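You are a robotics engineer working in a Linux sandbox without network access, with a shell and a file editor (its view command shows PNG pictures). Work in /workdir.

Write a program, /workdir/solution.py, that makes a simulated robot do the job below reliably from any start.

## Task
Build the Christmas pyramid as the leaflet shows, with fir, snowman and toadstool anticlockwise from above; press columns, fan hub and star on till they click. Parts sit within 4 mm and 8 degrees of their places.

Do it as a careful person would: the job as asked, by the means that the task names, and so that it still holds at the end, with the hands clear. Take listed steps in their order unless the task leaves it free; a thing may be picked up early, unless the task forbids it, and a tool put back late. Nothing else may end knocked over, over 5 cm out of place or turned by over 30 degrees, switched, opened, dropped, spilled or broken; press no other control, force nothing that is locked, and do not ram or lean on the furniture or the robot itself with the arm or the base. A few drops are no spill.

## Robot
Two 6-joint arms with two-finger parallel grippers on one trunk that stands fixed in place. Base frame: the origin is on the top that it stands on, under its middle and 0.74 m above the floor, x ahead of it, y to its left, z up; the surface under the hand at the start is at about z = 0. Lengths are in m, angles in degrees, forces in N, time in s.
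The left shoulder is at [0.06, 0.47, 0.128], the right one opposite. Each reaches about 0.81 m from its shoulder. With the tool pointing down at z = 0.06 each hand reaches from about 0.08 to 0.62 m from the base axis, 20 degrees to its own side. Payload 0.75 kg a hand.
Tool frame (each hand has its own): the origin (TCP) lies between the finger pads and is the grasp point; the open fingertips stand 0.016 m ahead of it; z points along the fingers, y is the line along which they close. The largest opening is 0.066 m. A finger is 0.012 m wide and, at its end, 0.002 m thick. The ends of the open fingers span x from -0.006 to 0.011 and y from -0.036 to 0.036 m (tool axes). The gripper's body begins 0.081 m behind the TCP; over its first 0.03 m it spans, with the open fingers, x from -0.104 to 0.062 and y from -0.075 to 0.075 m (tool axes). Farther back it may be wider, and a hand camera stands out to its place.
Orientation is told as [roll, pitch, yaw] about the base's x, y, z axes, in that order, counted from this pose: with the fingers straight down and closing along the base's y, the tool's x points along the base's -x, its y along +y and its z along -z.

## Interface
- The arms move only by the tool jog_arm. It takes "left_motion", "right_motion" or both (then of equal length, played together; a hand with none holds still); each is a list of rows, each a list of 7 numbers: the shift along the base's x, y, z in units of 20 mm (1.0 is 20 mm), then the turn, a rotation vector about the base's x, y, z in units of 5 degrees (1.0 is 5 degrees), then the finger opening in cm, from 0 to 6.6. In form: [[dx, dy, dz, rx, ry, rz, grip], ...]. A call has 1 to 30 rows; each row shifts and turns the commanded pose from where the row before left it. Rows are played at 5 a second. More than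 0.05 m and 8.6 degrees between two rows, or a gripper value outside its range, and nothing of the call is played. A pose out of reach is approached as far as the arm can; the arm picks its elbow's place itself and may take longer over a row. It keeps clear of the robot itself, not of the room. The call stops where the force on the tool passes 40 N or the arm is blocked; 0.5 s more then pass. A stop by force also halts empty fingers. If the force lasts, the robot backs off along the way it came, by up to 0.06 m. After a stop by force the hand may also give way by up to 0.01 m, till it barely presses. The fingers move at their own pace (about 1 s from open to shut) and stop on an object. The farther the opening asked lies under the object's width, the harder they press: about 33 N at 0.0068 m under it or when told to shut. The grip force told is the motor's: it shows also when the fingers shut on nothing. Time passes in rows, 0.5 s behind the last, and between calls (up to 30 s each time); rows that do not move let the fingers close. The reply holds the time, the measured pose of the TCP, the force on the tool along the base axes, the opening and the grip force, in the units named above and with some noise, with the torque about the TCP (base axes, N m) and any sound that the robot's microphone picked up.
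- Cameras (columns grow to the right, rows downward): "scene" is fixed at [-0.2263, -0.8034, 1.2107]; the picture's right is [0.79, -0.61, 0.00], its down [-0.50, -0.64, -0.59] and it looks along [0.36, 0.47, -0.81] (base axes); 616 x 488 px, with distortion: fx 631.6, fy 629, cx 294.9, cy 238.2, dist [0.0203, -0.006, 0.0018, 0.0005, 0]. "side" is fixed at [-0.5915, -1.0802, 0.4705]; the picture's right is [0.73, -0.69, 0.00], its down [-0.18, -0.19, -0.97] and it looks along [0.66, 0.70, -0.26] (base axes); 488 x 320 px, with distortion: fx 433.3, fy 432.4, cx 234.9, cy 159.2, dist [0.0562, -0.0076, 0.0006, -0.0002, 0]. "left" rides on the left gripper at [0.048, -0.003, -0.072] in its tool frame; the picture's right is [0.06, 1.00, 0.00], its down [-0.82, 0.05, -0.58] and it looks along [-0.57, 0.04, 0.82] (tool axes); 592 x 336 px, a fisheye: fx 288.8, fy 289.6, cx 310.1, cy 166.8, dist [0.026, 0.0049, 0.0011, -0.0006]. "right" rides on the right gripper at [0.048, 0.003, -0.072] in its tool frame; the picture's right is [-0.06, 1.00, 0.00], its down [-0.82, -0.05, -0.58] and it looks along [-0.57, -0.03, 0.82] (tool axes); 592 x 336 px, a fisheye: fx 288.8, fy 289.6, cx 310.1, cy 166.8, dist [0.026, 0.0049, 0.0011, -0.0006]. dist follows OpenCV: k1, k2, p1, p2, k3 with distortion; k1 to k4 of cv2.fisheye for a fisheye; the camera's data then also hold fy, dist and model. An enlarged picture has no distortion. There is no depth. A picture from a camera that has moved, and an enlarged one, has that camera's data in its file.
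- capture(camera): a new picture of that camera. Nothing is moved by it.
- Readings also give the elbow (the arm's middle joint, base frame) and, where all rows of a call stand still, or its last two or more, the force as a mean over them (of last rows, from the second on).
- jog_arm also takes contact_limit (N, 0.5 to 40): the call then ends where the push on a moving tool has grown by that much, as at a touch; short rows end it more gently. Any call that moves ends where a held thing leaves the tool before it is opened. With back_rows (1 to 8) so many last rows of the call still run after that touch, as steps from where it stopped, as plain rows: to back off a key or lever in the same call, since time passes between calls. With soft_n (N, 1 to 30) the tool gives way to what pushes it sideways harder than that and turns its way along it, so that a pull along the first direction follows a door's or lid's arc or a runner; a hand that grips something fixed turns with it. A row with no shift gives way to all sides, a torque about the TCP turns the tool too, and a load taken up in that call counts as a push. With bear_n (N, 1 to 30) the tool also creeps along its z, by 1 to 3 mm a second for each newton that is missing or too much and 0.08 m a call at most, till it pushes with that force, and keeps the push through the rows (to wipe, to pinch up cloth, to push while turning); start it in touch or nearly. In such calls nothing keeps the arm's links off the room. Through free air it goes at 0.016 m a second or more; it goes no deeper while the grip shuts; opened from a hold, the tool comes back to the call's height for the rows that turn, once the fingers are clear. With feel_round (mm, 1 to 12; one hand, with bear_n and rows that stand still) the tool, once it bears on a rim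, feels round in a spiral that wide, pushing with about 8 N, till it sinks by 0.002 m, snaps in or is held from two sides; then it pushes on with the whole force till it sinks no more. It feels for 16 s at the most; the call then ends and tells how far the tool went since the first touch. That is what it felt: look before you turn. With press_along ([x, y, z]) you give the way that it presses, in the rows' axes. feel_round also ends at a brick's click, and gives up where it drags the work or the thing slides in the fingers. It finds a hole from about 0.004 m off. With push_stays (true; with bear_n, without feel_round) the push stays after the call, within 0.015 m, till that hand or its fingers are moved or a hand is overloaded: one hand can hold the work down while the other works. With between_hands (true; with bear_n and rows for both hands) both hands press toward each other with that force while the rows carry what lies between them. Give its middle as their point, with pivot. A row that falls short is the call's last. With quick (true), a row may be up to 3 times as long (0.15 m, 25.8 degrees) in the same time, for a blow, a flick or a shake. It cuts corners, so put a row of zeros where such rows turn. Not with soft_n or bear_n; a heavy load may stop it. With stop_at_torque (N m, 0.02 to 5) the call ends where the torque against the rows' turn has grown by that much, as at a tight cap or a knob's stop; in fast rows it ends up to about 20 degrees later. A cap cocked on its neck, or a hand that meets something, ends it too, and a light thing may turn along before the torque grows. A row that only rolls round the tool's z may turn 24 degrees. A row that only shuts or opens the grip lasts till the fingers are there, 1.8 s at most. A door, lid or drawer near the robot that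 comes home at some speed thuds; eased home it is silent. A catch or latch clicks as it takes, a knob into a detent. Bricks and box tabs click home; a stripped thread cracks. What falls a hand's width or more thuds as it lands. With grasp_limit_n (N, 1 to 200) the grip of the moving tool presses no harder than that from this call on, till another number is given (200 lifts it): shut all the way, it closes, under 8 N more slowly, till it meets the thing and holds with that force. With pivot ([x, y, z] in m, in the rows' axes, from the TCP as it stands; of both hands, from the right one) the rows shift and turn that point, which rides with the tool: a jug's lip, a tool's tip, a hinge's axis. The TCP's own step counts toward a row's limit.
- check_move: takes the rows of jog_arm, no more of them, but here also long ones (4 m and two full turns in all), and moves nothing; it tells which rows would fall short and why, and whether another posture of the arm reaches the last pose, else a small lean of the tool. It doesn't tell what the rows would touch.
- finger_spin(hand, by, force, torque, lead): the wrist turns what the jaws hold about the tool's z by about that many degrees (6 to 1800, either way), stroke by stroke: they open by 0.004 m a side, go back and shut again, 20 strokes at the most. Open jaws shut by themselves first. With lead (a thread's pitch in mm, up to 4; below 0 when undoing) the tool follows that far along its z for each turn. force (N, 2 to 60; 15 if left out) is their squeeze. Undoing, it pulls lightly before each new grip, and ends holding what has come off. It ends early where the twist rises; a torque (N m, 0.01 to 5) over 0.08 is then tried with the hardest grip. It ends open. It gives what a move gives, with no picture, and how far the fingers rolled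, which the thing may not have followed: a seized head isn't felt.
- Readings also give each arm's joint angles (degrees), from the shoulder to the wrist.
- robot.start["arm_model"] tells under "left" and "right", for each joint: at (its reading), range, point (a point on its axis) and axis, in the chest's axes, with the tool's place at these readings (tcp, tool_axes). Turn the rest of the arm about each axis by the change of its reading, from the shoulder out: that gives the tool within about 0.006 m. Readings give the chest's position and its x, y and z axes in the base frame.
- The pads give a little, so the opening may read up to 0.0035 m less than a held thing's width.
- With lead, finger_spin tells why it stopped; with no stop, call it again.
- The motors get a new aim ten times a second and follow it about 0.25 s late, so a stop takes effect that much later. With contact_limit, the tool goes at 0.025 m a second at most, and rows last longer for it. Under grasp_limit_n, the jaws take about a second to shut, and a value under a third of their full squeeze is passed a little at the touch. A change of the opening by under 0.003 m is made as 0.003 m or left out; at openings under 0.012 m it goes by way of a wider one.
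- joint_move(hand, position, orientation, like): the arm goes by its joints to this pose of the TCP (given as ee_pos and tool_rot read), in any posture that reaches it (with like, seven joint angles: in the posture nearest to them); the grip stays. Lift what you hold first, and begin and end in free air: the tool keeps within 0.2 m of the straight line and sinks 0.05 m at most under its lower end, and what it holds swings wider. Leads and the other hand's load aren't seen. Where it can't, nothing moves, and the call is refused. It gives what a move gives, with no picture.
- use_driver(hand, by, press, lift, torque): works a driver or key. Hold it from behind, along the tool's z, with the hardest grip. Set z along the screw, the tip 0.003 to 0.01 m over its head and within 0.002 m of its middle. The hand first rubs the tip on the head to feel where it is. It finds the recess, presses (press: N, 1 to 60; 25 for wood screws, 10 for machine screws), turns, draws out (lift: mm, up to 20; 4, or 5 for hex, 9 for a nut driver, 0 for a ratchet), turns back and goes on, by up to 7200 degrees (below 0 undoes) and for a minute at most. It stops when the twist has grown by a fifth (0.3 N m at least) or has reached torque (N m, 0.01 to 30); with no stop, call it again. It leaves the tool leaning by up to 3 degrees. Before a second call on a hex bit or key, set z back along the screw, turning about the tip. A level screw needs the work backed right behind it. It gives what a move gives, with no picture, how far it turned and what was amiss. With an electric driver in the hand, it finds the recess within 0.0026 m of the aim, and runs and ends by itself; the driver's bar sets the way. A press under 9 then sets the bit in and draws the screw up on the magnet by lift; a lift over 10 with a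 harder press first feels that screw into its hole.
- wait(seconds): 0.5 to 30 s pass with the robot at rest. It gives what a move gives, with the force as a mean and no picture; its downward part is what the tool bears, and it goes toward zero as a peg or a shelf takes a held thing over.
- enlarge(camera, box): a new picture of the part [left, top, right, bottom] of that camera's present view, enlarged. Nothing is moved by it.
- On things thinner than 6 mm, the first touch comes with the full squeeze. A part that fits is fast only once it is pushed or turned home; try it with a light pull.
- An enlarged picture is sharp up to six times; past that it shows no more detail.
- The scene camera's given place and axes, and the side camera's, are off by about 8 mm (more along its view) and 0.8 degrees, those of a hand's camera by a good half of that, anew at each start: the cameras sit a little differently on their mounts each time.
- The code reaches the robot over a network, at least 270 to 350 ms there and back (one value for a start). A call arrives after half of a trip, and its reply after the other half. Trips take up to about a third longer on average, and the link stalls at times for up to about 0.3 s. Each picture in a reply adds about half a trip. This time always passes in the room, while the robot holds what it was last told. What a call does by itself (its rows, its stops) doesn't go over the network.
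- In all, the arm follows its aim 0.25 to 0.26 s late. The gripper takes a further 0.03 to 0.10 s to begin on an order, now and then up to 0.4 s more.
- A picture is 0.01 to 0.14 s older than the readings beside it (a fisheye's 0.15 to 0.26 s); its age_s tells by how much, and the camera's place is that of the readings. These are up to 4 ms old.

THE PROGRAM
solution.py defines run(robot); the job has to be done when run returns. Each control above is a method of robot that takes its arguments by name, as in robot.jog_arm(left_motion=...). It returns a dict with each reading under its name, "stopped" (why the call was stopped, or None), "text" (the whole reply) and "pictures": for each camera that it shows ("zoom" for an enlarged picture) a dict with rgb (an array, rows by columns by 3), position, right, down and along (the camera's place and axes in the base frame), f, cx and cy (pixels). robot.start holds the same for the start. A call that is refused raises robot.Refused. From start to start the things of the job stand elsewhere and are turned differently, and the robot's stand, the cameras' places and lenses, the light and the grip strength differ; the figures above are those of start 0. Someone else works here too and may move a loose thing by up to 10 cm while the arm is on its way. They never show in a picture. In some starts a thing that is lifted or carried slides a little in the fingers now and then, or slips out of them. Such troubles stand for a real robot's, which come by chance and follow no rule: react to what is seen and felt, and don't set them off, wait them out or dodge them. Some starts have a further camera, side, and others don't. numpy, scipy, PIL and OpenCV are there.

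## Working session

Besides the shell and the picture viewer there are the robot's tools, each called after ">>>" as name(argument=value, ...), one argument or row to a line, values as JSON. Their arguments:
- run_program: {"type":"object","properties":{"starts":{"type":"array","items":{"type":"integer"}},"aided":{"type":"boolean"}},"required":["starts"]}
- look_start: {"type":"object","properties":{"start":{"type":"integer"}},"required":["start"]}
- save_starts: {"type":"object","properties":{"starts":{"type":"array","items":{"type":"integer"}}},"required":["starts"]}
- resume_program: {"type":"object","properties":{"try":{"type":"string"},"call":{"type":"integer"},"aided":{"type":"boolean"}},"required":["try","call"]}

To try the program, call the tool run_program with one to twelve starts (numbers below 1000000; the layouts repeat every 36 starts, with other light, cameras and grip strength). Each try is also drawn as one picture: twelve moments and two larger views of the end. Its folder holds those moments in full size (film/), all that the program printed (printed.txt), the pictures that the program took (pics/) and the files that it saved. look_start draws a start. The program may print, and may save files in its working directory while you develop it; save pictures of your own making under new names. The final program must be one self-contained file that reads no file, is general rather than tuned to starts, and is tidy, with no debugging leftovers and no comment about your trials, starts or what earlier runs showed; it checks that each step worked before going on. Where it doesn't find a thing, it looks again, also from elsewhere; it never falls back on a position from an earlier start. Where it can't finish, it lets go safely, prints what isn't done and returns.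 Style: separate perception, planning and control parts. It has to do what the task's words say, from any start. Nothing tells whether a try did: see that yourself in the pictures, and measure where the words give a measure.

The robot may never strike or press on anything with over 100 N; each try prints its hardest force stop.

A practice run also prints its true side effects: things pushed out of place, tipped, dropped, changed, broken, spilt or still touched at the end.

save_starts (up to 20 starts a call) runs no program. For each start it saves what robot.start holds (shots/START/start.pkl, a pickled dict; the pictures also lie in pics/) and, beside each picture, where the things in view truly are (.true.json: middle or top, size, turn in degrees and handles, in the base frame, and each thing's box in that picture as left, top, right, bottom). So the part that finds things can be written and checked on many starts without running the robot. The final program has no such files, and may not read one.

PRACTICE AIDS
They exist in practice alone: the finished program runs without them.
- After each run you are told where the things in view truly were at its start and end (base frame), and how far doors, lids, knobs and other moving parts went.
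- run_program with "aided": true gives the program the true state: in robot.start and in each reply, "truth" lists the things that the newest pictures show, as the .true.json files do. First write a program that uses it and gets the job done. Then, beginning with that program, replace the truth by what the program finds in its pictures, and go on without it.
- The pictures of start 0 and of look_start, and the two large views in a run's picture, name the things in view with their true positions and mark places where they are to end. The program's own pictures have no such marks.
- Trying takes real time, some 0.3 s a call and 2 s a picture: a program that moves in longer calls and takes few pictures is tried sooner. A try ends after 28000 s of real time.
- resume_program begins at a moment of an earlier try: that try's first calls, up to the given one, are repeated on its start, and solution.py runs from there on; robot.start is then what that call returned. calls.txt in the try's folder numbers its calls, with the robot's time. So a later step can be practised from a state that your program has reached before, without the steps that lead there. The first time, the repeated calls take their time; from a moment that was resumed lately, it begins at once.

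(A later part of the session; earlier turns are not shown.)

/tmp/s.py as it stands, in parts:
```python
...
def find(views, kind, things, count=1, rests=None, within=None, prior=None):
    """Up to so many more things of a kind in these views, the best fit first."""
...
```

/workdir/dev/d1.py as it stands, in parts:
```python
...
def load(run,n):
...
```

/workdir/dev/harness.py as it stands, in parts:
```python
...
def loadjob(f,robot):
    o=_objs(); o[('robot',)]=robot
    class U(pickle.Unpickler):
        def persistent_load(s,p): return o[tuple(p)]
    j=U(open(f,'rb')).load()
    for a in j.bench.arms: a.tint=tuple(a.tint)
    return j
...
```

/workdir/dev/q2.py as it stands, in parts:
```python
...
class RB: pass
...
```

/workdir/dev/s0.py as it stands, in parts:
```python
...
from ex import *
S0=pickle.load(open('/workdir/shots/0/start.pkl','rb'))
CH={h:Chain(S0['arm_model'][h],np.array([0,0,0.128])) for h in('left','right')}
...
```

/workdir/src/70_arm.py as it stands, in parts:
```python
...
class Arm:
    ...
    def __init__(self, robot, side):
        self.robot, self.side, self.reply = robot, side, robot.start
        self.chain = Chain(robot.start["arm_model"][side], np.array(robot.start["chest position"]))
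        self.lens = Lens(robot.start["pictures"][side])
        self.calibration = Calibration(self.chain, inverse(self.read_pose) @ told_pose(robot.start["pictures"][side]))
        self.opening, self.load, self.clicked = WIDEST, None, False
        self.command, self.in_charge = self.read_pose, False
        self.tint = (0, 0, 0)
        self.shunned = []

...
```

```bash
cd /workdir; cat dev/l1.py dev/v.py dev/z1.py dev/q2.py dev/l2.py dev/l4.py; for k in 45 46 47 49 50 53; do echo "-- $k"; grep -E '==|!!' runs/032_start$k/trace.txt | sed -E 's/pt\[([-0-9]+)\.0, ([-0-9]+)\.0, ([-0-9]+)\.0\]/p\1,\2,\3/; s/ +/ /g' | cut -c1-70 | awk '{printf "%s;", $0} END {print ""}' | sed 's/== //g; s/tilt//g' ; done
```

```text
import pickle,sys,numpy as np
np.set_printoptions(precision=1,suppress=True,linewidth=170)
log=pickle.load(open(f'/workdir/runs/{sys.argv[1]}/log.pkl','rb'))
for i in range(int(sys.argv[2]),int(sys.argv[3])):
    n,k,r=log[i]
    if n=='enlarge': print(i,n); continue
    h='left' if 'left_motion' in k or k.get('hand')=='left' else 'right'
    print(i,n,h,len(k.get(h+'_motion',[])),r.get('time_s'),np.array(r[h+'_ee_pos'])*1e3,r[h+'_tool_rot'],'F',r[h+'_ft_force'],'M',r[h+'_moment'],'gap',r[h+'_finger_gap'],r[h+'_finger_force'],[l for l in r['text'].split('\n') if 'ound' in l or 'stop' in l])
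from p1 import *
# python v.py 028 start:n start:n ... : overlays of traced views
ims=[];lab=[]
for a in sys.argv[2:]:
    s,n=a.split(':'); d=f'/workdir/runs/{sys.argv[1]}_start{s}'
    p,k,pose,text=pickle.load(open(f'{d}/v{int(n):03d}.pkl','rb')); v=unpackview(p); ims.append(overlay(v,[(K[k].meshes,pose)])); lab.append(a+' '+text[:34])
sheet(ims,cols=min(len(ims),3 if len(ims)!=4 else 2),size=592 if len(ims)<3 else 440,labels=lab)
from p1 import *
ims=[];lab=[]
for a in sys.argv[2:]:
    s,n=a.split(':'); d=f'/workdir/runs/{sys.argv[1]}_start{s}'
    p,k,pose,text=pickle.load(open(f'{d}/v{int(n):03d}.pkl','rb')); v=unpackview(p)
    c=v.project(apply(pose,[[.018,0,.006]] if k=='vane' else [K[k].middle]))[0].astype(int); w=110
    raw=(255*(v.rgb[...,::-1]/255.)**.6).astype(np.uint8); v2=copy.copy(v); v2.rgb=np.ascontiguousarray(raw[...,::-1])
    M=np.array([[2,0,-(c[0]-w)*2],[0,2,-(c[1]-w)*2.]])
    ims.append(cv2.warpAffine(raw,M,(440,440),flags=cv2.INTER_CUBIC)); lab.append(a)
    im=ims[-1].copy(); o=Outline(v,K[k].meshes,pose,most=250)
    for u,pl in zip(o.pixels,o.plain): cv2.circle(im,tuple(np.rint((M@np.r_[u,1])*8).astype(int)),6,(0,255,0) if pl else (255,0,255),-1,cv2.LINE_AA,3)
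    ims.append(im); lab.append(text[:30])
sheet(ims[::2]+ims[1::2],cols=len(ims)//2,labels=lab[::2]+lab[1::2])
from harness import *
class RB: pass
eng.trace=lambda text,*a,**k: print('   ',text)
np.set_printoptions(precision=1,suppress=True)
def plan_view(job,hands=(),out='/tmp/a.png'):
    im=np.full((800,1300,3),255,np.uint8); P=lambda p:(int(650-p[1]*1000),int(750-p[0]*1000))
    for b in job.bench.stand: cv2.circle(im,P(b),int(b[3]*1000),(200,200,200),1)
    for t in job.bench.things:
        for m in t.kind.meshes:
            v=apply(t.pose,m.verts); cv2.polylines(im,[cv2.convexHull(np.array([P(p) for p in v]))],True,(0,0,0),1)
        cv2.putText(im,t.kind.name[:4],P(t.middle),0,.35,(255,0,0))
    for h,tool in hands:
        for piece in apply(tool,h.corners).reshape(-1,8,3): cv2.polylines(im,[cv2.convexHull(np.array([P(p) for p in piece]))],True,(0,0,255),1)
    cv2.imwrite(out,im)
if __name__=='__main__':
    job=loadjob(f'/workdir/runs/{sys.argv[1]}.pkl',RB()); b=job.bench; plan_view(job)
    seats=[s for s in job.step if s.part is None]; kind=seats[0].kind
    t=time.time(); goals,ends=job.endings(seats,[]); print('endings',time.time()-t)
    def census(h):
        n0=np.isfinite(h.least).sum(); good=[]
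        for p,g in zip(*np.nonzero(np.isfinite(h.least))):
            for _ in range(30):
                if np.isinf(h.least[p,g]) or h.settled(p,g): break
            if np.isfinite(h.least[p,g]): good.append((round(float(h.least[p,g]),1),int(p),int(g)))
        return n0,len(good),sorted(good)[:12]
    for part in b.loose(kind):
        print(part.middle*1e3,heading(part.pose)/DEG)
        for h in job.holds(kind,[part.pose],lift_of(kind),[part]): print(' start',h.arm.side,census(h))
    print([round(g.turn/DEG) for g in goals])
    for h in ends: print(' end',h.arm.side,census(h))
from q2 import *
import re
d=f'/workdir/runs/{sys.argv[1]}'
last={}
for f in sorted(glob.glob(d+'/cp*.pkl'),key=lambda f:int(re.findall(r'cp(\d+)',f)[0])):
    job=loadjob(f,RB()); b=job.bench
    now={(t.kind.name,tuple((t.middle*1e3/8).round().astype(int)*8)):t for t in b.things if t not in b.base.family[1:] and t.kind.name in sys.argv[2:]}
    if set(now)!=set(last): print(f.split('/')[-1],[(t.kind.name,(t.middle*1e3).round().tolist(),round(float(t.quality),2)) for t in now.values()])
    last=now
from p1 import *
import re
for f in sorted(glob.glob('/workdir/runs/02[8-9]_start*/trace.txt')+glob.glob('/workdir/runs/03*_start*/trace.txt')):
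    if sys.argv[1] not in f: continue
    for b in open(f).read().split('== ')[1:]:
        L=b.split('\n')
        if L[0].split()[0] not in sys.argv[2:] or 'stop' not in L[0]: continue
        b=b.split('checkpoint')[0]
        print(f[-22:-10],L[0].split(' at ')[0],'|',*re.findall(r'gap ([\d.]+ of [\d.]+)',b)[::2],'|',*[f"{q}[{n}]" for q,n in re.findall(r'see \w+ q([\d.]+).*\[(\d+)\]\n',b)],re.findall(r'!! (.{30})',b) or '')
-- 45
 192 turntable r 20v p0,0,80 c0.1 e70 at [ 155.5 -154.1 0.3]; 265 snowman r 50v p0,0,48 c1.6 e62 at [ 281.5 -295.3 0. ]; 349 toadstool r 20v p0,0,27 c0.6 e58 at [ 253.9 -234.8 0. ]; 407 fir r 20v p0,0,27 c0.2 e83 at [ 193.6 -269.3 0. ]; 455 vane l 22v p15,0,6 c4.4 e133 stop at [282.5 416.9 15.8]; 493 vane l 29v p15,0,6 c4.1 e91 stop at [403.1 175.1 15.8]; 529 column r 30v p0,0,98 c0.2 e67 at [ 358.6 -360.1 18.5]; 584 column r 30v p0,0,98 c0.2 e68 at [ 413.1 -366.8 19.2]; 641 column r 20v p0,0,98 c0.1 e89 at [ 467.3 -374. 19.5]; 687 taper r 20v p0,0,48 c0.4 e121 stop at [ 352.2 -415.2 5.5]; 715 taper l 20v p0,0,48 c0.3 e88 at [ 200.7 -100.1 0. ]; 781 taper r 10v p0,0,48 c0.2 e69 at [ 460.9 -429.3 6.1]; 842 taper r 10v p0,0,48 c0.2 e68 at [ 406.6 -422.6 5.8]; 891 yoke r 10v p26,0,8 c1.4 e60 at [ 412.6 -203.3 0.3]; 983 hub l 20v p0,0,12 c0.8 e73 at [235.5 401.8 0.1]; 1049 vane l 30v p15,0,7 c1.1 e73 at [200.9 258.6 16.2]; 1108 vane l 20v p10,0,8 c1.9 e79 at [108.6 168.2 15.8]; 1184 vane l 30v p15,0,7 c2.4 e59 at [421.7 467.1 15.8]; 1236 vane l 30v p15,0,7 c3.0 e58 at [429.3 186.9 15.8]; 1283 vane l 20v p10,0,8 c3.4 e60 at [406.8 339.8 30.1]; 1372 vane l 10^ p10,0,8 c4.4 e54 at [331.3 287.3 16.2]; 1515 !! no star can be brought to its place | None; 1725 !! no star can be brought to its place | None; 1811 !! no star can be brought to its place |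 None; 1893 !! no star can be brought to its place | None; 2100 !! no star can be brought to its place | None; 2186 !! no star can be brought to its place | None; 2399 !! no star can be brought to its place | None;
-- 46
 276 turntable r 20v p0,0,80 c0.1 e69 at [ 255.2 -241.1 0.4]; 326 toadstool l 40v p0,0,27 c0.9 e66 at [ 330.5 -148.5 0. ]; 378 fir l 50v p0,0,27 c2.9 e100 at [ 123.8 -167.1 0. ]; 429 snowman r 20v p0,0,48 c0.1 e84 at [ 602.9 -352.6 0.1]; 484 vane l 35v p42,0,6 c4.8 e130 stop at [361.4 247.5 15.3]; 529 vane r 20v p10,0,8 c2.2 e111 stop at [191.7 83.6 15.9]; 578 star l 90^ p0,0,22 c7.5 e136 stop at [436.2 211.3 11.1]; 614 column r 30v p0,0,98 c0.2 e67 at [ 423.3 -350.1 19.5]; 672 column r 30v p0,0,98 c0.2 e68 at [ 476.7 -358.8 19.7]; 737 column r 20v p0,0,98 c0.1 e89 at [ 369.5 -341. 18.7]; 782 taper r 20v p0,0,48 c0.4 e121 stop at [ 414.1 -404.6 5.7]; 810 taper l 20v p0,0,48 c0.3 e93 at [200.3 -98.7 0. ]; 890 taper r 10v p0,0,48 c0.2 e68 at [ 467.6 -413.1 5.9]; 976 taper r 10v p0,0,48 c0.2 e68 at [ 360.9 -395.8 5.4]; 1034 yoke r 20v p26,0,8 c1.2 e75 at [ 414.8 -191.9 0.5]; 1119 hub l 10v p0,0,12 c0.8 e63 at [253.8 190.6 0.2]; 1173 vane l 40v p15,0,7 c1.4 e88 at [212.6 343.4 16.3]; 1222 vane r 40v p15,0,7 c1.4 e75 at [ 263.5 -204.4 15.8]; 1280 vane l 20v p10,0,8 c1.6 e83 at [394.1 473.7 17.6]; 1345 vane l 30v p15,0,7 c2.2 e64 at [292.2 406.5 19.6]; 1400 vane l 20v p15,0,7 c3.1 e54 at [318.8 242.2 15.8]; 1409 !! the vane is not where it was | None; 1497 vane l 20v p15,0,7 c2.3 e62 at [346.4 11.1 167.2]; 1579 vane l 10v p10,0,8 c5.0 e56 at [557.2 359.3 28.4]; 1590 !! the vane has been moved | None; 1674 turn fan -60 by -60 l 20v p10,0,8 c3.8 e67; 1710 vane l 20v p15,0,7 c1.5 e62 at [557.9 362.6 29.3]; 1720 !! the vane has been moved | None; 1810 vane l 10^ p10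,0,8 c4.5 e56 at [314.2 24.4 168.4]; 1867 turn fan -40 by -40 r 20v p10,0,8 c3.8 e61; 1898 vane l 30v p15,0,7 c4.3 e73 at [284.6 256.1 17.9]; 1962 vane l 0v p10,0,8 c5.7 e57 at [558.8 361.7 25.2]; 2031 star l 50^ p0,0,22 c3.1 e106 at [117. 268.2 10.7];
-- 47
 185 turntable r 20v p0,0,80 c0.1 e70 at [ 250.2 -180.5 0. ]; 250 snowman r 20v p0,0,48 c0.4 e121 stop at [ 265.5 -276.1 0. ; 276 snowman l 20v p0,0,48 c0.2 e88 at [ 199.7 -100.3 0. ]; 324 fir r 20v p0,0,27 c0.3 e64 at [ 258.5 -435. 0. ]; 372 toadstool r 0v p0,0,27 c0.8 e123 stop at [ 167.1 -369.6 0.; 399 toadstool r 20v p0,0,27 c0.2 e79 at [ 301.4 -260.6 0. ]; 465 vane l 0^ p13,-2,10 c8.7 e69 stop at [488.5 158.9 18.4]; 500 !! the vane is not between the fingers | None; 591 vane l 0^ p13,-2,10 c15.8 e113 stop at [482.4 160.6 17.2]; 638 !! the vane is not between the fingers | None; 730 column r 30v p0,0,98 c0.2 e68 at [ 434.7 -364.6 18.5]; 798 column r 30v p0,0,98 c0.2 e68 at [ 382.8 -382.3 18.6]; 850 column r 20v p0,0,98 c0.1 e90 at [ 329.8 -399. 18.2]; 923 taper r 20v p0,0,48 c0.4 e121 stop at [ 401.3 -435.1 6. ]; 951 taper l 20v p0,0,48 c0.3 e88 at [ 200.1 -101.2 0. ]; 1002 taper r 10v p0,0,48 c0.2 e69 at [ 452.8 -417.8 6.3]; 1063 taper r 10v p0,0,48 c0.2 e70 at [ 347.6 -453.3 6.8]; 1213 !! the taper does not go into its place | None; 1306 set aside taper r 10v p0,0,48 c0.1 e129; 1319 taper r 0v p0,0,48 c0.6 e62 at [ 301.6 -259.7 0. ]; 1383 yoke r 20v p26,0,8 c0.7 e75 at [ 431.2 -203.6 1. ]; 1512 hub l 20v p0,0,12 c0.8 e72 at [165.8 43.9 0.3]; 1584 vane l 30v p15,0,7 c1.2 e72 at [337.9 498.3 15.7]; 1637 vane l 30v p15,0,7 c2.2 e60 at [250.1 315.9 15.7]; 1687 vane l 20^ p10,0,8 c4.1 e64 at [431.6 457.8 15.7]; 1743 turn fan -40 by -40 r 30v p15,0,7 c3.7 e56; 1789 vane l 20v p10,0,8 c3.3 e57 at [342.1 318. 16.1]; 1844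 vane l 0^ p10,0,8 c6.9 e50 at [476.2 161.3 17.7]; 1911 vane l 50v p10,0,8 c3.2 e119 stop at [547. 434.1 16. ]; 1949 vane l 20v p10,0,8 c1.6 e74 at [290.3 440.5 15.8]; 2002 star l 60v p0,0,22 c3.7 e78 at [190.8 196.8 10.1]; 2016 !! the star is not between the fingers | None; 2099 star l 50^ p0,0,22 c3.2 e102 at [186.2 196.1 10.2]; 2118 !! the star is not between the fingers | None; 2207 star l 70^ p0,0,22 c7.6 e65 at [180.9 189.5 10.7]; 2226 !! the star is not between the fingers | None; 2315 star l 50^ p0,0,22 c10.5 e103 at [177. 193.4 10.9]; 2337 !! the left arm was stopped: stopped in row 5 (left hand): the h; 2337 set aside star l 50v p0,0,22 c2.7 e85;
-- 49
 192 turntable r 20v p0,0,80 c0.1 e69 at [ 176.9 -166.1 0.5]; 266 snowman r 20^ p0,0,40 c6.1 e46 at [ 216.3 -358.1 0. ]; 315 fir r 30v p0,0,27 c0.9 e65 at [ 284.3 -384.4 0. ]; 376 toadstool r 20v p0,0,27 c0.1 e86 at [ 544. -459.7 0. ]; 428 vane l 22v p15,0,6 c3.3 e135 stop at [322.2 462.6 15.8]; 464 vane l 41^ p15,0,6 c4.6 e90 stop at [446. 491.2 15.8]; 511 vane l 35v p42,0,6 c3.7 e147 stop at [122.7 284. 15.8]; 546 vane r 20v p10,0,8 c1.8 e111 stop at [198.7 103.7 15.8]; 594 star l 90^ p0,0,22 c7.4 e120 stop at [195.4 224. 10.9]; 612 !! the left arm was stopped: stopped in row 4 (left hand): the he; 700 star r 60v p0,0,22 c9.9 e132 stop at [197.3 225.7 11. ]; 753 column r 30v p0,0,98 c0.2 e67 at [ 439.4 -330.5 18.6]; 819 column r 30v p0,0,98 c0.2 e69 at [ 386.2 -335.2 18.2]; 876 column r 20v p0,0,98 c0.1 e90 at [ 493.3 -323.9 18.9]; 937 taper r 30v p0,0,48 c0.6 e78 stop at [ 446.5 -384.4 5.7]; 972 taper l 10v p0,0,48 c0.2 e78 at [178.5 99.4 0. ]; 1035 taper r 10v p0,0,48 c0.2 e68 at [ 500. -378. 5.9]; 1102 taper r 10v p0,0,48 c0.2 e71 at [ 391.5 -391.2 5.5]; 1183 yoke r 10v p26,0,8 c1.2 e62 at [ 385.5 -184.9 0.4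]; 1242 hub r 20v p0,0,12 c1.0 e63 at [ 289.1 -144.9 0.1]; 1320 vane l 30v p15,0,7 c1.1 e73 at [220.4 329. 15.9]; 1376 vane r 30v p15,0,7 c1.1 e63 at [ 190.6 -248.8 24.7]; 1516 !! the vane does not go into its place | None; 1615 set aside vane r 30v p15,0,7 c0.4 e87; 1631 vane l 30v p15,0,7 c2.1 e60 at [253.7 480.2 16. ]; 1692 vane l 30v p15,0,7 c2.4 e58 at [354. 283.2 17.5]; 1752 vane l 20^ p10,0,8 c3.1 e63 at [498.2 374. 15.7]; 1810 turn fan -20 by -20 l 30v p15,0,7 c3.8 e71; 1836 vane r 30v p15,0,7 c2.9 e54 at [ 290.4 -179.7 15.8]; 1986 !! the vane is not seen to be home | None; 2080 vane l 20v p10,0,8 c1.5 e78 at [335.5 34.6 171.8]; 2141 turn fan -60 by -60 l 20v p10,0,8 c3.8 e78; 2169 vane l 30v p15,0,7 c2.2 e64 at [421.8 215.8 15.9]; 2217 star r 60^ p0,0,22 c4.4 e66 at [ 243. -406.7 11.2];
-- 50
 276 turntable r 20v p0,0,80 c0.2 e69 at [ 215.5 -181.8 0.3]; 335 toadstool r 60v p0,0,27 c7.9 e58 at [ 350.1 -519.7 0. ]; 387 snowman r 30v p0,0,48 c0.9 e57 at [ 586.8 -292.6 0. ]; 438 fir r 20v p0,0,27 c0.2 e86 at [ 215.7 -404.1 0. ]; 490 vane l 33v p42,0,6 c5.3 e112 stop at [152. 127.4 16.6]; 526 vane l 35v p42,0,6 c4.6 e119 stop at [425.3 173.1 19.2]; 559 star l 110v p0,0,7 c14.4 e151 stop at [461.7 83.9 10.9]; 594 column r 30v p0,0,98 c0.2 e68 at [ 415.4 -371. 19. ]; 695 column r 30v p0,0,98 c0.2 e68 at [ 466.8 -353.4 19.2]; 753 column r 20v p0,0,98 c0.1 e90 at [ 363.9 -387.5 18.4]; 796 taper r 20v p0,0,48 c0.4 e121 stop at [ 381.5 -441.3 5.6]; 829 taper l 20v p0,0,48 c0.3 e89 at [200.8 -99.9 0. ]; 879 taper r 10v p0,0,48 c0.2 e69 at [ 484.6 -406.5 6.4]; 961 taper r 10v p0,0,48 c0.2 e70 at [ 433.4 -423.8 5.9]; 1053 yoke r 10v p26,0,8 c1.5 e61 at [ 424.4 -188.9 0.1]; 1120 hub l 20v p0,0,12 c0.9 e74 at [299.6 325.4 0.1]; 1182 vane l 30v p15,0,7 c1.7 e74 at [375.1 455.3 15.8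]; 1245 vane l 10v p10,0,8 c2.0 e67 at [528.2 408.3 15.5]; 1302 vane l 20v p10,0,8 c3.1 e62 at [396.3 249.3 30.2]; 1418 vane l 20v p10,0,8 c2.3 e61 at [222.8 195.4 15.8]; 1477 vane l 20v p15,0,7 c3.6 e51 at [217.5 252.3 15.8]; 1540 vane l 30v p15,0,7 c4.5 e60 at [110.3 148.9 15.8]; 1592 star l 50^ p0,0,22 c4.2 e103 at [173.7 356.8 10.9]; 1608 !! the left arm was stopped: stopped in row 4 (left hand): the h; 1697 star l 60v p0,0,22 c4.3 e104 at [169.3 350.3 11. ]; 1717 !! the left arm was stopped: stopped in row 7 (left hand): the h; 1801 star l 90v p0,0,8 c8.9 e120 stop at [172.1 345.3 11. ]; 1839 star l 60^ p0,0,22 c4.7 e82 at [255.3 247.8 10.9]; 1851 !! the star is not between the fingers | None; 1940 star l 90^ p0,0,22 c9.1 e119 stop at [251.2 247.1 13.5]; 1986 star l 50^ p0,0,22 c6.5 e103 at [268.5 196.2 10.9];
-- 53
 191 turntable r 20v p0,0,80 c0.2 e64 at [ 187.6 -159.9 0.4]; 273 toadstool r 60v p0,0,27 c9.1 e51 at [ 216.4 -258.6 0. ]; 381 snowman r 50^ p0,0,48 c2.3 e66 at [ 62. -335.2 0.4]; 429 fir r 20v p0,0,27 c0.1 e82 at [ 145. -275.8 0. ]; 478 vane l 18v p15,0,6 c4.7 e115 stop at [479.7 173.6 16.4]; 518 column r 30v p0,0,98 c0.4 e59 at [ 484.1 -369.1 19.8]; 581 column r 30v p0,0,98 c0.2 e65 at [ 432.1 -385.1 19.1]; 634 column r 20v p0,0,98 c0.1 e85 at [ 379.9 -401. 18.5]; 682 taper r 20v p0,0,48 c0.4 e119 stop at [ 448.3 -438.8 6.4]; 722 taper l 20v p0,0,48 c0.3 e83 at [219.7 -98.5 0. ]; 810 taper r 10v p0,0,48 c0.3 e61 at [ 501.2 -422.3 7.2]; 872 taper r 10v p0,0,48 c0.2 e68 at [ 396. -454.8 5.6]; 927 yoke r 20v p26,0,8 c1.4 e70 at [ 358.5 -200.2 0.2]; 945 !! the right arm was stopped: stopped in row 7 (right hand): the ; 1033 yoke r 40v p26,0,8 c3.3 e60 at [ 399.1 -204.9 0.3]; 1093 hub l 20v p0,0,12 c1.0 e72 at [ 90.3 175.1 0.1]; 1162 vane l 30v p15,0,7 c1.1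 e72 at [199.4 373.1 15.7]; 1218 vane l 10v p10,0,8 c1.9 e66 at [479.1 471.5 21.6]; 1279 vane l 30v p15,0,7 c2.9 e59 at [503.4 293.3 15.8]; 1330 vane l 20v p10,0,8 c2.9 e62 at [412.8 315.4 30. ]; 1451 vane l 20v p10,0,8 c3.1 e57 at [350.2 418. 15.7]; 1504 vane l 30v p15,0,7 c3.5 e57 at [183.1 175.3 16. ]; 1544 !! the vane is not where it was | None; 1848 set aside vane l 30v p15,0,7 c0.4 e93; 1866 vane l 30v p15,0,7 c1.1 e75 at [324.6 274.3 15.8]; 1869 !! the vane is not where it was | None; 2136 !! no vane can be brought to its place | None; 2424 !! no vane can be brought to its place | None;
```

```bash
cd /workdir/dev; python3 - <<'EOF'
import pickle
log=pickle.load(open('/workdir/runs/032_start48/log.pkl','rb'))
for i in range(103,112):
    n,k,r=log[i]
    if n=='enlarge': continue
    print(i,n,len(k.get('right_motion',[])),r['right_ee_pos'],r['right_tool_rot'],r['right_joint angles'],[l for l in r['text'].split('\n') if not l.startswith(('left','right','chest','time'))])
EOF
grep -v checkpoint ../runs/032_start53/trace.txt | awk '$1>=1504 && $1<1900' | cut -c1-330
```

```text
103 jog_arm 8 [0.4652, -0.4722, 0.1926] [-6.0, -56.2, 133.5] [-15.1, 35.8, 0.0, 60.6, 39.8, 125.8, -134.2] []
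104 jog_arm 3 [0.4653, -0.4721, 0.1931] [-6.0, -56.2, 133.5] [-15.1, 35.7, 0.0, 60.6, 39.8, 125.9, -134.2] []
105 jog_arm 7 [0.4628, -0.47, 0.2123] [-9.2, -53.9, 135.8] [-15.1, 33.0, 0.0, 60.6, 40.3, 125.6, -134.1] []
106 jog_arm 3 [0.4628, -0.47, 0.2126] [-9.2, -53.8, 135.9] [-15.1, 32.9, 0.0, 60.6, 40.3, 125.6, -134.1] []
107 jog_arm 7 [0.461, -0.4684, 0.2304] [-11.9, -51.5, 138.0] [-15.1, 30.7, 0.0, 60.0, 40.8, 125.6, -134.0] []
108 jog_arm 3 [0.461, -0.4684, 0.2307] [-12.0, -51.5, 138.0] [-15.1, 30.7, 0.0, 59.9, 40.8, 125.6, -134.0] []
109 jog_arm 7 [0.4606, -0.4678, 0.2387] [-13.1, -50.7, 138.8] [-15.1, 30.0, 0.0, 59.3, 41.2, 125.8, -133.7] []
110 jog_arm 3 [0.4607, -0.4678, 0.2391] [-13.1, -50.6, 138.9] [-15.1, 30.0, 0.0, 59.2, 41.2, 125.8, -133.7] []
111 jog_arm 7 [0.4598, -0.4668, 0.2474] [-14.4, -49.5, 139.8] [-15.1, 29.0, 0.0, 58.9, 41.5, 125.8, -133.6] []
 1504 whole q0.78 n281 [ 1.  -0.7 -0.3 -0.  -0.  -0.1]
 1504 confirm hub q0.68 n181 [-0.5  0.   0.2  0.   0.   0. ] [134]
 1504 occupant vane q0.91 n279 [-0.   0.3  0.6  0.8 -1.2 -0.1] [135]
 1504 == vane l tilt30v pt[15.0, 0.0, 7.0] c3.5 e57  at [183.1 175.3  16. ]
 1508 see vane q0.78 0.79 n285 [ 0.4 -0.  -0.1  0.9 -1.5  0.1] [136]
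 1513 land [0.1 0.2 0.6] j[-0.1 -0.1 -0.3  0.9  0.2 -1.3]
 1513 see vane q0.74 0.71 n655 [-0.3 -0.6 -0.7 -0.2 -0.1  0.2] [137]
 1513 pad miss [-0.1  0.1  1.5]
 1515 gap 9.0 of 9.8 force 24.4
 1517 gap 9.0 of 9.8 force 24.6
 1524 gap 9.0 of 9.8 force 24.8
 1524 see vane q0.68 0.70 n224 [-1.  -0.4  0.6 -0.5  4.7  0.4] [138]
 1524 whole q0.74 n240 [ 0.1 -0.1 -0.3 -0.   0.   0.1]
 1524 confirm hub q0.78 n252 [ 0.3  0.1 -0.4 -0.   0.  -0.1] [139]
 1528 land [ 1.8 -0.9  0. ] j[ 0.2  0.5 -1.  -0.3  0.4 -0. ]
 1532 land [ 0.2 -0.7  0.4] j[ 0.   0.  -0.1 -0.1 -0.1  0. ]
 1534 sink to 11.5: at 13.7 off [ 0.2 -0.2] F[3.3, -7.9, 2.6] 
 1537 sink to 5.5: at 7.1 off [-0.3 -0.1] F[-0.4, 1.7, 0.1] 
 1539 sink to -1.0: at 3.9 off [ 1.2 -0.9] F[2.9, -6.0, 5.1] 
 1541  bear: at 3.4 F[-0.6, -0.5, 3.6] 
 1544 gap 9.0 of 9.8 force 25.3
 1544 see vane q0.31 0.31 n245 [ 0.4  0.2 -0.1  0.2  2.7 -0.3] [140]
 1544 !! the vane is not where it was | None
 1619 base anew q0.61 0.61 [-2.6 -0.2  0.1  0.1  0.  -1. ]
 1626 spin hub q0.05 n207 -> [(-24, 0.05), (-12, 0.1)]
 1626 whole q0.26 n321 [ 0.8  1.3  0.   0.   0.  -0.2]
 1626 whole failed [141]
 1632 spin hub q0.05 n184 -> [(-18, 0.06), (-12, 0.03)]
 1632 whole q0.14 n251 [-0.1  1.6 -0.1  0.  -0.  -0.2]
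 1632 whole failed [142]
 1632 occupant vane q0.03 n766 [ 0.4  0.2  1.3 -0.9  0.2 -3.4] [143]
 1632 occupant vane q0.02 n801 [ 0.3  0.2  0.1 -3.8 -1.2 -1. ] [144]
 1632 occupant vane q0.06 n854 [-0.  -1.1 -3.8 -0.9  3.2  0.5] [145]
 1632 occupant vane q0.03 n611 [ 0.1  0.2 -2.9 -3.1 -0.1  0.2] [146]
 1632 occupant vane q0.01 n682 [-0.2  0.2  0.3 -1.2 -0.7  1.4] [147]
 1632 occupant vane q0.02 n679 [ 0.1 -0.1 -0.8 -0.9  1.3 -1. ] [148]
 1632 stock [('rack', 0.93)] missing ['tray', 'vane', 'star']
 1727 base anew q0.44 0.44 [1.1 0.2 0.  0.  0.1 0. ]
 1727 stock [('rack', 0.81)] missing ['tray', 'vane', 'star']
 1813 base anew q0.63 0.63 [ 0.7  9.2 -0.   0.2 -0.4 -4.9]
 1813 stock [('rack', 0.83), ('tray', 0.66)] missing ['vane', 'star']
 1848 == set aside vane l tilt30v pt[15.0, 0.0, 7.0] c0.4 e93
 1857 gap 9.0 of 9.8 force 25.1
 1857 see vane q0.49 0.49 n251 [-1.2 -2.3  2.  -0.4  0.4 -3.7] [149]
 1866 == vane l tilt30v pt[15.0, 0.0, 7.0] c1.1 e75  at [324.6 274.3  15.8]
 1869 see vane q0.18 0.18 n285 [-8.1  4.9 13.2  0.7  4.   3.5] [150]
 1869 !! the vane is not where it was | None
```

View /workdir/runs/032_start53/film.png

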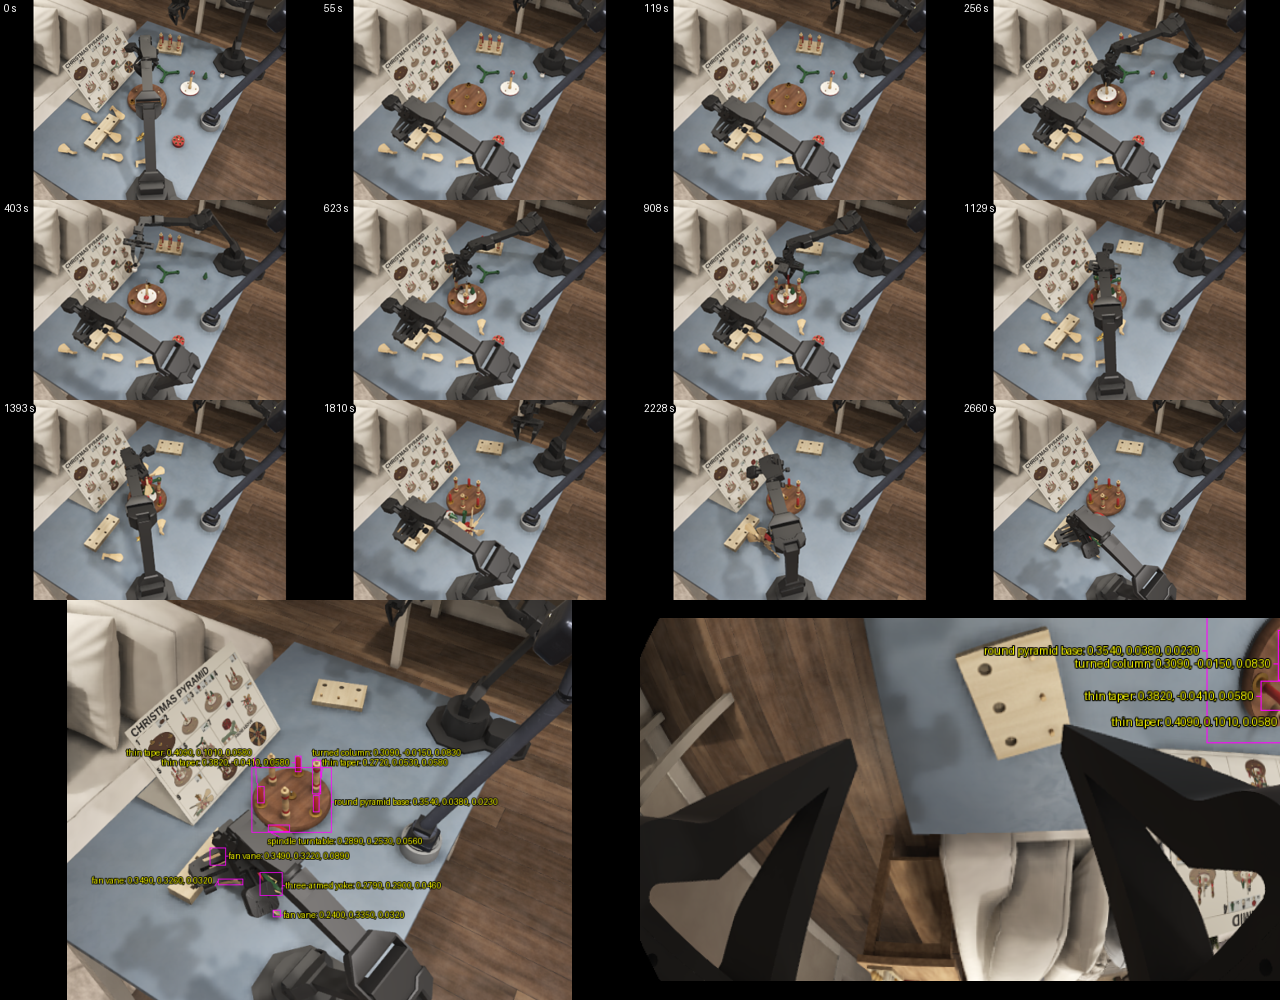

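```bash
cd /workdir/dev; cat > l7.py <<'EOF'
import re,glob,sys
rows={}
for f in sorted(glob.glob(f'/workdir/runs/{sys.argv[1]}_start*/trace.txt')):
    for b in open(f).read().split('== ')[1:]:
        L=b.split('\n'); k=L[0].split()[0]
        if 'stop' in L[0] or k in('set','turn') or 'sink' not in b: continue
        b=b.split('checkpoint')[0]; out=[]
        for t in b.split(' whole q')[1:]:
            s=re.findall(r'sink to ([-\d.]+): at ([-\d.]+)|bear: at ([-\d.]+)',t)
            if s: out.append((s[-1][1] or 'b'+s[-1][2]))
        occ=re.findall(r'occupant \w+ q([\d.]+) n\d+ \[(.*?)\]',b)
        occ=[float(x) for x in occ[-1][1].split()] if occ else None
        pr=re.findall(r'press (\d+)',b)
        rows.setdefault(k,[]).append(f"{f.split('start')[1][:-10]}:"+'/'.join(out)+(f"p{pr[-1]}" if pr else '')+(f">{occ[2]:.1f}" if occ and abs(occ[2])>1.2 else '')+('!' if '!!' in b else ''))
for k,v in rows.items(): print(k,' '.join(v))
EOF
python3 l7.py 032
```

```text
turntable 45:-0.5 46:-0.8 47:-0.6 48:-0.1 49:0.2 50:-1.1 53:-0.7
snowman 45:b8.6/1.9 46:1.7 47:1.3 49:1.1 50:0.9 53:1.8>1.4
toadstool 45:0.8 46:0.1>-2.3 47:b4.5/0.6 49:0.4>-2.2 50:b-0.6 53:b8.6/b9.7/b9.4/1.2
fir 45:0.7 46:-0.1>-1.4 47:b2.1>-1.4 49:0.1 50:1.4>-1.3 53:0.7
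column 45:0.2p23 45:0.5p23 45:0.4p23 46:b11.6/-0.2p23 46:-0.4p23 46:-0.1p23 47:0.3p23 47:0.3p23 47:b11.5/-0.4p23 49:0.5p23 49:0.6p23 49:0.3p23 50:b11.3/b11.3/-0.2p23 50:0.4p23 50:-0.0p23 53:0.7p23 53:1.3p23 53:0.6p23
taper 45:-0.3 45:-0.1>-1.6 45:-0.2>-1.7 46:b9.7/1.4 46:b9.8/-0.6 46:-0.5 47:0.3>-1.4 47:0.8>-2.4 47:b11.5/b14.9/b15.4/b14.9/b15.0/b11.1/b15.1! 47:0.2 49:-0.1 49:0.4 49:b14.7/0.1 50:-0.0>-1.6 50:b14.2/0.3 50:b9.2/0.2>-1.9 53:b16.0/b16.1/0.6 53:0.7 53:-0.2
yoke 45:b10.0/0.2 46:b8.8/0.3 47:b9.5/b10.7/b9.9/0.8 49:b2.8 50:-0.3 53:-0.3
hub 45:0.9p28 46:0.7p28 47:1.8p28 49:b13.7/b2.5p28 50:1.3p28 53:b1.2p28
vane 45:0.3 45:b15.2/0.4 45:0.2 45:1.1 45:b15.5/0.7>1.4 45:b16.1/b14.9/b16.8/b15.0/-0.8 46:1.2 46:0.7 46:0.3>1.3 46:0.9 46:b14.6/b16.0/b2.0 46:-0.3 46:1.4 46:-0.3>1.6 47:0.1 47:0.6 47:0.9 47:0.5 47:0.1 47:-0.0 49:-0.1 49:b15.6/b15.7/b15.3/b16.3/b16.0/b16.4/b15.2! 49:-0.4 49:0.4 49:-0.7 49:b17.5/b19.9/b16.8/b18.8/b16.6/b17.6/-0.7>3.8! 49:b15.2/0.5>1.4 49:0.3 50:-0.6 50:-0.2 50:b16.3/b16.3/b18.0/1.0 50:-0.2 50:0.8 50:-0.2 53:0.5 53:1.5 53:1.1 53:b16.3/b16.6/b16.5/b16.5/1.9>2.4 53:b2.8 53:b3.4!
star 46:0.6p28 49:-0.6p23>-1.4 50:1.8p23
```

```bash
cd /workdir/dev; python3 - <<'EOF'
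import pickle,numpy as np
log=pickle.load(open('/workdir/runs/032_start48/log.pkl','rb'))
for i in range(98,105):
    n,k,r=log[i]
    if n=='enlarge': continue
    print(i,n,len(k.get('right_motion',[])),r['right_ee_pos'],r['right_tool_rot'],r['right_joint angles'],r['text'][r['text'].find('right_elbow'):][:400].replace('\n',' | ') if 'reach' in r['text'] else '', [l for l in r['text'].split('\n') if 'reach' in l])
s=pickle.load(open('/workdir/shots/0/start.pkl','rb')); print(s['arm_model']['right']['range'],s['arm_model']['right']['axis'])
from q2 import *
job=loadjob(sorted(glob.glob('/workdir/runs/032_start48/cp*.pkl'))[-1],RB()); print(job.bench.arms[1].calibration.offsets/DEG, job.bench.arms[1].chain.limits/DEG)
EOF
grep -v checkpoint ../runs/032_start46/trace.txt | awk '$1>=1393 && $1<1500' | cut -c1-250;  grep -v checkpoint ../runs/032_start46/trace.txt | awk '$1>=1579 && $1<1975' | grep -v -E "land|sink|gap|whole|confirm"| cut -c1-200
```

```text
98 jog_arm 9 [0.4636, -0.4751, 0.0636] [0.8, -60.5, 128.3] [-15.2, 47.1, 0.0, 67.8, 34.2, 115.7, -143.8]  []
99 jog_arm 30 [0.4661, -0.4741, 0.1555] [0.9, -60.1, 127.7] [-15.2, 40.3, 0.0, 61.8, 38.8, 125.4, -134.5] right_elbow: [0.2912, -0.5331, 0.318] | right hand out of reach, approached as far as the arm can: row 5 (row 5: joint 5 at its end (1 is at the shoulder); short by 0.011 m and 0.0 degrees) | right joints allow a turn about the tool's z of: [310.0, -40.0] | chest position: [-0.0, -0.0001, 0.1282] | chest axes: [[1.0, 0.0, 0.0], [0.0, 1.0, 0.0], [0.0, 0.0, 1.0]] ['right hand out of reach, approached as far as the arm can: row 5 (row 5: joint 5 at its end (1 is at the shoulder); short by 0.011 m and 0.0 degrees)']
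100 jog_arm 3 [0.4661, -0.4741, 0.1559] [0.8, -60.0, 127.7] [-15.2, 40.3, 0.0, 61.8, 38.8, 125.4, -134.5]  []
101 jog_arm 8 [0.466, -0.4735, 0.1741] [-2.8, -58.2, 130.8] [-15.2, 38.1, 0.0, 61.2, 39.3, 125.6, -134.4] right_elbow: [0.284, -0.5311, 0.328] | right hand out of reach, approached as far as the arm can: row 3 (row 3: joint 5 at its end (1 is at the shoulder); short by 0.006 m and 0.0 degrees) | right joints allow a turn about the tool's z of: [310.0, -40.0] | chest position: [-0.0, -0.0001, 0.1282] | chest axes: [[1.0, 0.0, 0.0], [0.0, 1.0, 0.0], [0.0, 0.0, 1.0]] ['right hand out of reach, approached as far as the arm can: row 3 (row 3: joint 5 at its end (1 is at the shoulder); short by 0.006 m and 0.0 degrees)']
102 jog_arm 3 [0.4661, -0.4736, 0.1745] [-2.8, -58.2, 130.9] [-15.2, 38.0, 0.0, 61.1, 39.3, 125.7, -134.4]  []
103 jog_arm 8 [0.4652, -0.4722, 0.1926] [-6.0, -56.2, 133.5] [-15.1, 35.8, 0.0, 60.6, 39.8, 125.8, -134.2] right_elbow: [0.2761, -0.5279, 0.3371] | right hand out of reach, approached as far as the arm can: row 2 (row 2: joint 5 at its end (1 is at the shoulder); short by 0.004 m and 0.0 degrees) | right joints allow a turn about the tool's z of: [310.0, -40.0] | chest position: [-0.0, -0.0001, 0.1282] | chest axes: [[1.0, 0.0, 0.0], [0.0, 1.0, 0.0], [0.0, 0.0, 1.0]] ['right hand out of reach, approached as far as the arm can: row 2 (row 2: joint 5 at its end (1 is at the shoulder); short by 0.004 m and 0.0 degrees)']
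104 jog_arm 3 [0.4653, -0.4721, 0.1931] [-6.0, -56.2, 133.5] [-15.1, 35.7, 0.0, 60.6, 39.8, 125.9, -134.2]  []
[[-175.0, 175.0], [-104.0, 70.0], [0.0, 0.0], [2.0, 178.0], [-175.0, 175.0], [-105.0, 126.0], [-175.0, 175.0]] [[0.0, 0.0, 1.0], [-0.1867, 0.9824, 0.0], [0.0, 0.0, 0.0], [-0.1867, 0.9824, 0.0], [0.9754, 0.1854, 0.1189], [-0.1864, 0.9825, -0.0023], [-0.0194, -0.0061, -0.9998]]
[-0.8 -0.2 -0.3  2.7 -2.2  2.8] [[-175.  175.]
 [-104.   70.]
 [   2.  178.]
 [-175.  175.]
 [-105.  126.]
 [-175.  175.]]
 1400 whole q0.72 n174 [-0.   0.2  0.2  0.   0.   0. ]
 1400 confirm hub q0.70 n369 [-0.   0.1  0.1 -0.   0.   0.1] [122]
 1400 occupant vane q0.78 n262 [-0.1  0.   0.5  1.1  0.1 -0. ] [123]
 1400 == vane l tilt20v pt[15.0, 0.0, 7.0] c3.1 e54  at [318.8 242.2  15.8]
 1409 see vane q0.28 0.28 n185 [-17.9   8.1   3.6   2.4   3.4   9.8] [124]
 1409 !! the vane is not where it was | None
 1487 base anew q0.77 0.77 [-1.1  0.  -0.3  0.2 -0.4 -0.3]
 1492 whole q0.77 n298 [ 0.1  1.5 -0.4  0.1  0.   0. ]
 1492 confirm hub q0.74 n305 [-0.  -0.8  0.4  0.  -0.  -0.6] [125]
 1497 whole q0.74 n299 [ 1.2  1.1 -0.9  0.  -0.   0.1]
 1497 confirm hub q0.68 n321 [-0.6 -0.5  0.5  0.  -0.   0.5] [126]
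 1497 occupant vane q0.76 n738 [ 1.9  1.1 -1.7  0.7  0.2 -0.9] [127]
 1497 occupant vane q0.04 n649 [-0.2 -0.3 -2.3  0.5 -1.4 -1.2] [128]
 1497 occupant vane q0.66 n675 [ 1.3  1.4  0.3 -1.3  0.7 -0.4] [129]
 1497 occupant vane q0.84 n767 [ 1.4  1.8 -1.1 -0.3 -1.8 -0.3] [130]
 1497 occupant vane q0.09 n671 [ 0.2 -0.1  0.3 -3.5  1.4  0.8] [131]
 1497 occupant vane q0.85 n858 [-0.3 -0.3  0.5  1.7  0.  -0.5] [132]
 1497 stock [('vane', 0.76), ('rack', 0.75), ('tray', 0.55), ('vane', 0.74), ('star', 0.52), ('vane', 0.76)] missing []
 1497 == vane l tilt20v pt[15.0, 0.0, 7.0] c2.3 e62  at [346.4  11.1 167.2]
 1579 occupant vane q0.76 n257 [ 0.2 -0.3  0.1  0.8  1.6 -0.3] [142]
 1579 == vane l tilt10v pt[10.0, 0.0, 8.0] c5.0 e56  at [557.2 359.3  28.4]
 1585 see vane q0.76 0.76 n258 [ -1.    3.9 -12.5  -0.1   6.3   3.5] [143]
 1590 see vane q0.69 0.62 n649 [ 5.9  3.  -4.   0.8  0.3  0.6] [144]
 1590 pad miss [-2.9  0.2  7.3]
 1590 !! the vane has been moved | None
 1664 base anew q0.72 0.72 [-2.6 -0.6 -0.2  0.1 -0.4 -0.4]
 1674 occupant vane q0.76 n738 [ 1.9  0.8 -1.6  0.8  0.1 -1.2] [147]
 1674 occupant vane q0.08 n699 [-0.3  0.1 -0.2 -0.4 -0.5 -2.9] [148]
 1674 occupant vane q0.67 n676 [ 1.4  1.1  0.3 -1.3  0.7 -0.6] [149]
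 1674 occupant vane q0.84 n772 [ 1.6  1.6 -1.  -0.3 -1.9 -0.5] [150]
 1674 occupant vane q0.06 n652 [ 0.3 -0.1 -0.3 -2.4  1.4 -0.8] [151]
 1674 occupant vane q0.87 n863 [-0.3 -0.4  0.5  1.7 -0.1 -0.7] [152]
 1674 stock [('rack', 0.73), ('tray', 0.54), ('vane', 0.73), ('star', 0.54), ('vane', 0.8)] missing []
 1674 == turn fan -60 by -60 l tilt20v pt[10.0, 0.0, 8.0] c3.8 e67
 1684 see vane q0.87 0.92 n269 [ 2.   1.7  0.  -0.4  0.1 -0.5] [153]
 1693 see vane q0.84 0.80 n670 [ 0.7 -0.7 -0.3 -1.  -0.5  0.1] [154]
 1693 pad miss [-1.1  1.3  1. ]
 1710 == vane l tilt20v pt[15.0, 0.0, 7.0] c1.5 e62  at [557.9 362.6  29.3]
 1716 see vane q0.74 0.75 n241 [ -0.2  -3.7 -11.   -3.3   6.2  -2.6] [156]
 1720 see vane q0.73 0.66 n643 [ 0.7  5.4 -7.8  1.2  4.1  3.4] [157]
 1720 pad miss [-0.2 -0.1  8.9]
 1720 !! the vane has been moved | None
 1798 base anew q0.82 0.82 [-0.5 -0.4 -0.1  0.2 -0.2  0.1]
 1810 spin hub q0.57 n200 -> [(6, 0.58), (0, 0.57)]
 1810 occupant vane q0.82 n805 [ 0.1 -2.1  1.1  1.5 -0.7  0.5] [160]
 1810 occupant vane q0.03 n738 [ 0.8 -0.5 -1.6  0.2  0.6 -0.7] [161]
 1810 occupant vane q0.67 n646 [-0.5  0.7 -0.7 -0.1  1.5  0.7] [162]
 1810 occupant vane q0.70 n703 [ 0.7 -0.4  1.5 -1.7  2.2  0.7] [163]
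 1810 occupant vane q0.08 n749 [ 0.5  0.2 -1.6 -3.   5.8  0.8] [164]
 1810 occupant vane q0.72 n513 [ 0.3  0.4 -1.2  2.1 -5.7 -4.2] [165]
 1810 stock [('vane', 0.72), ('rack', 0.66), ('vane', 0.79), ('star', 0.55), ('vane', 0.78), ('tray', 0.55)] missing []
 1810 == vane l tilt10^ pt[10.0, 0.0, 8.0] c4.5 e56  at [314.2  24.4 168.4]
 1833 see vane q0.93 0.93 n259 [ 1.4 -1.1  0.7 -3.   4.4  4.5] [166]
 1838 see vane q0.90 0.89 n656 [-0.1 -0.  -0.8  0.2  0.2  0.1] [167]
 1838 pad miss [-0.3  0.5  1.4]
 1845 see vane q0.62 0.63 n227 [ 0.  -1.9  0.1  0.3 -0.2 -0.8] [168]
 1867 occupant vane q0.86 n280 [-0.4 -0.3  0.5 -1.1 -1.1 -0.3] [171]
 1867 == turn fan -40 by -40 r tilt20v pt[10.0, 0.0, 8.0] c3.8 e61
 1877 see vane q0.92 0.92 n275 [-1.4 -0.9  0.6  0.2 -0.3 -0.6] [172]
 1882 see vane q0.89 0.88 n685 [ 0.3  1.3 -1.3  0.9 -0.4  0.1] [173]
 1882 pad miss [-1.  -0.1  1.8]
 1898 == vane l tilt30v pt[15.0, 0.0, 7.0] c4.3 e73  at [284.6 256.1  17.9]
 1912 see vane q0.76 0.76 n264 [-0.5  1.4 -3.   1.4  0.6  0.1] [175]
 1917 see vane q0.71 0.66 n606 [ 0.5  1.6 -1.8  0.5 -0.1  0.2] [176]
 1917 pad miss [-0.6  0.8  3.7]
 1922 see vane q0.68 0.62 n616 [ 0. -0. -0.  0.  0.  0.] [177]
 1922 pad miss [-0.1  0.9  0.9]
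 1936 see vane q0.72 0.72 n224 [ 1.9 -0.2  0.7  1.4 -0.5 -2.6] [178]
 1936 spin hub q0.61 n143 -> [(12, 0.07), (0, 0.61)]
 1962 spin hub q0.53 n162 -> [(6, 0.58), (0, 0.53)]
 1962 occupant vane q0.68 n212 [-0.2  0.1  0.8  1.1  0.8 -0.4] [181]
 1962 == vane l tilt0v pt[10.0, 0.0, 8.0] c5.7 e57  at [558.8 361.7  25.2]
 1970 see vane q0.71 0.69 n258 [-1.  -5.6 -3.2 -1.2  2.  -1.2] [182]
 1974 see vane q0.72 0.65 n654 [  0.9   7.4 -10.4   1.7   4.    3.1] [183]
 1974 pad miss [-3.8 -0.1 12.3]
```

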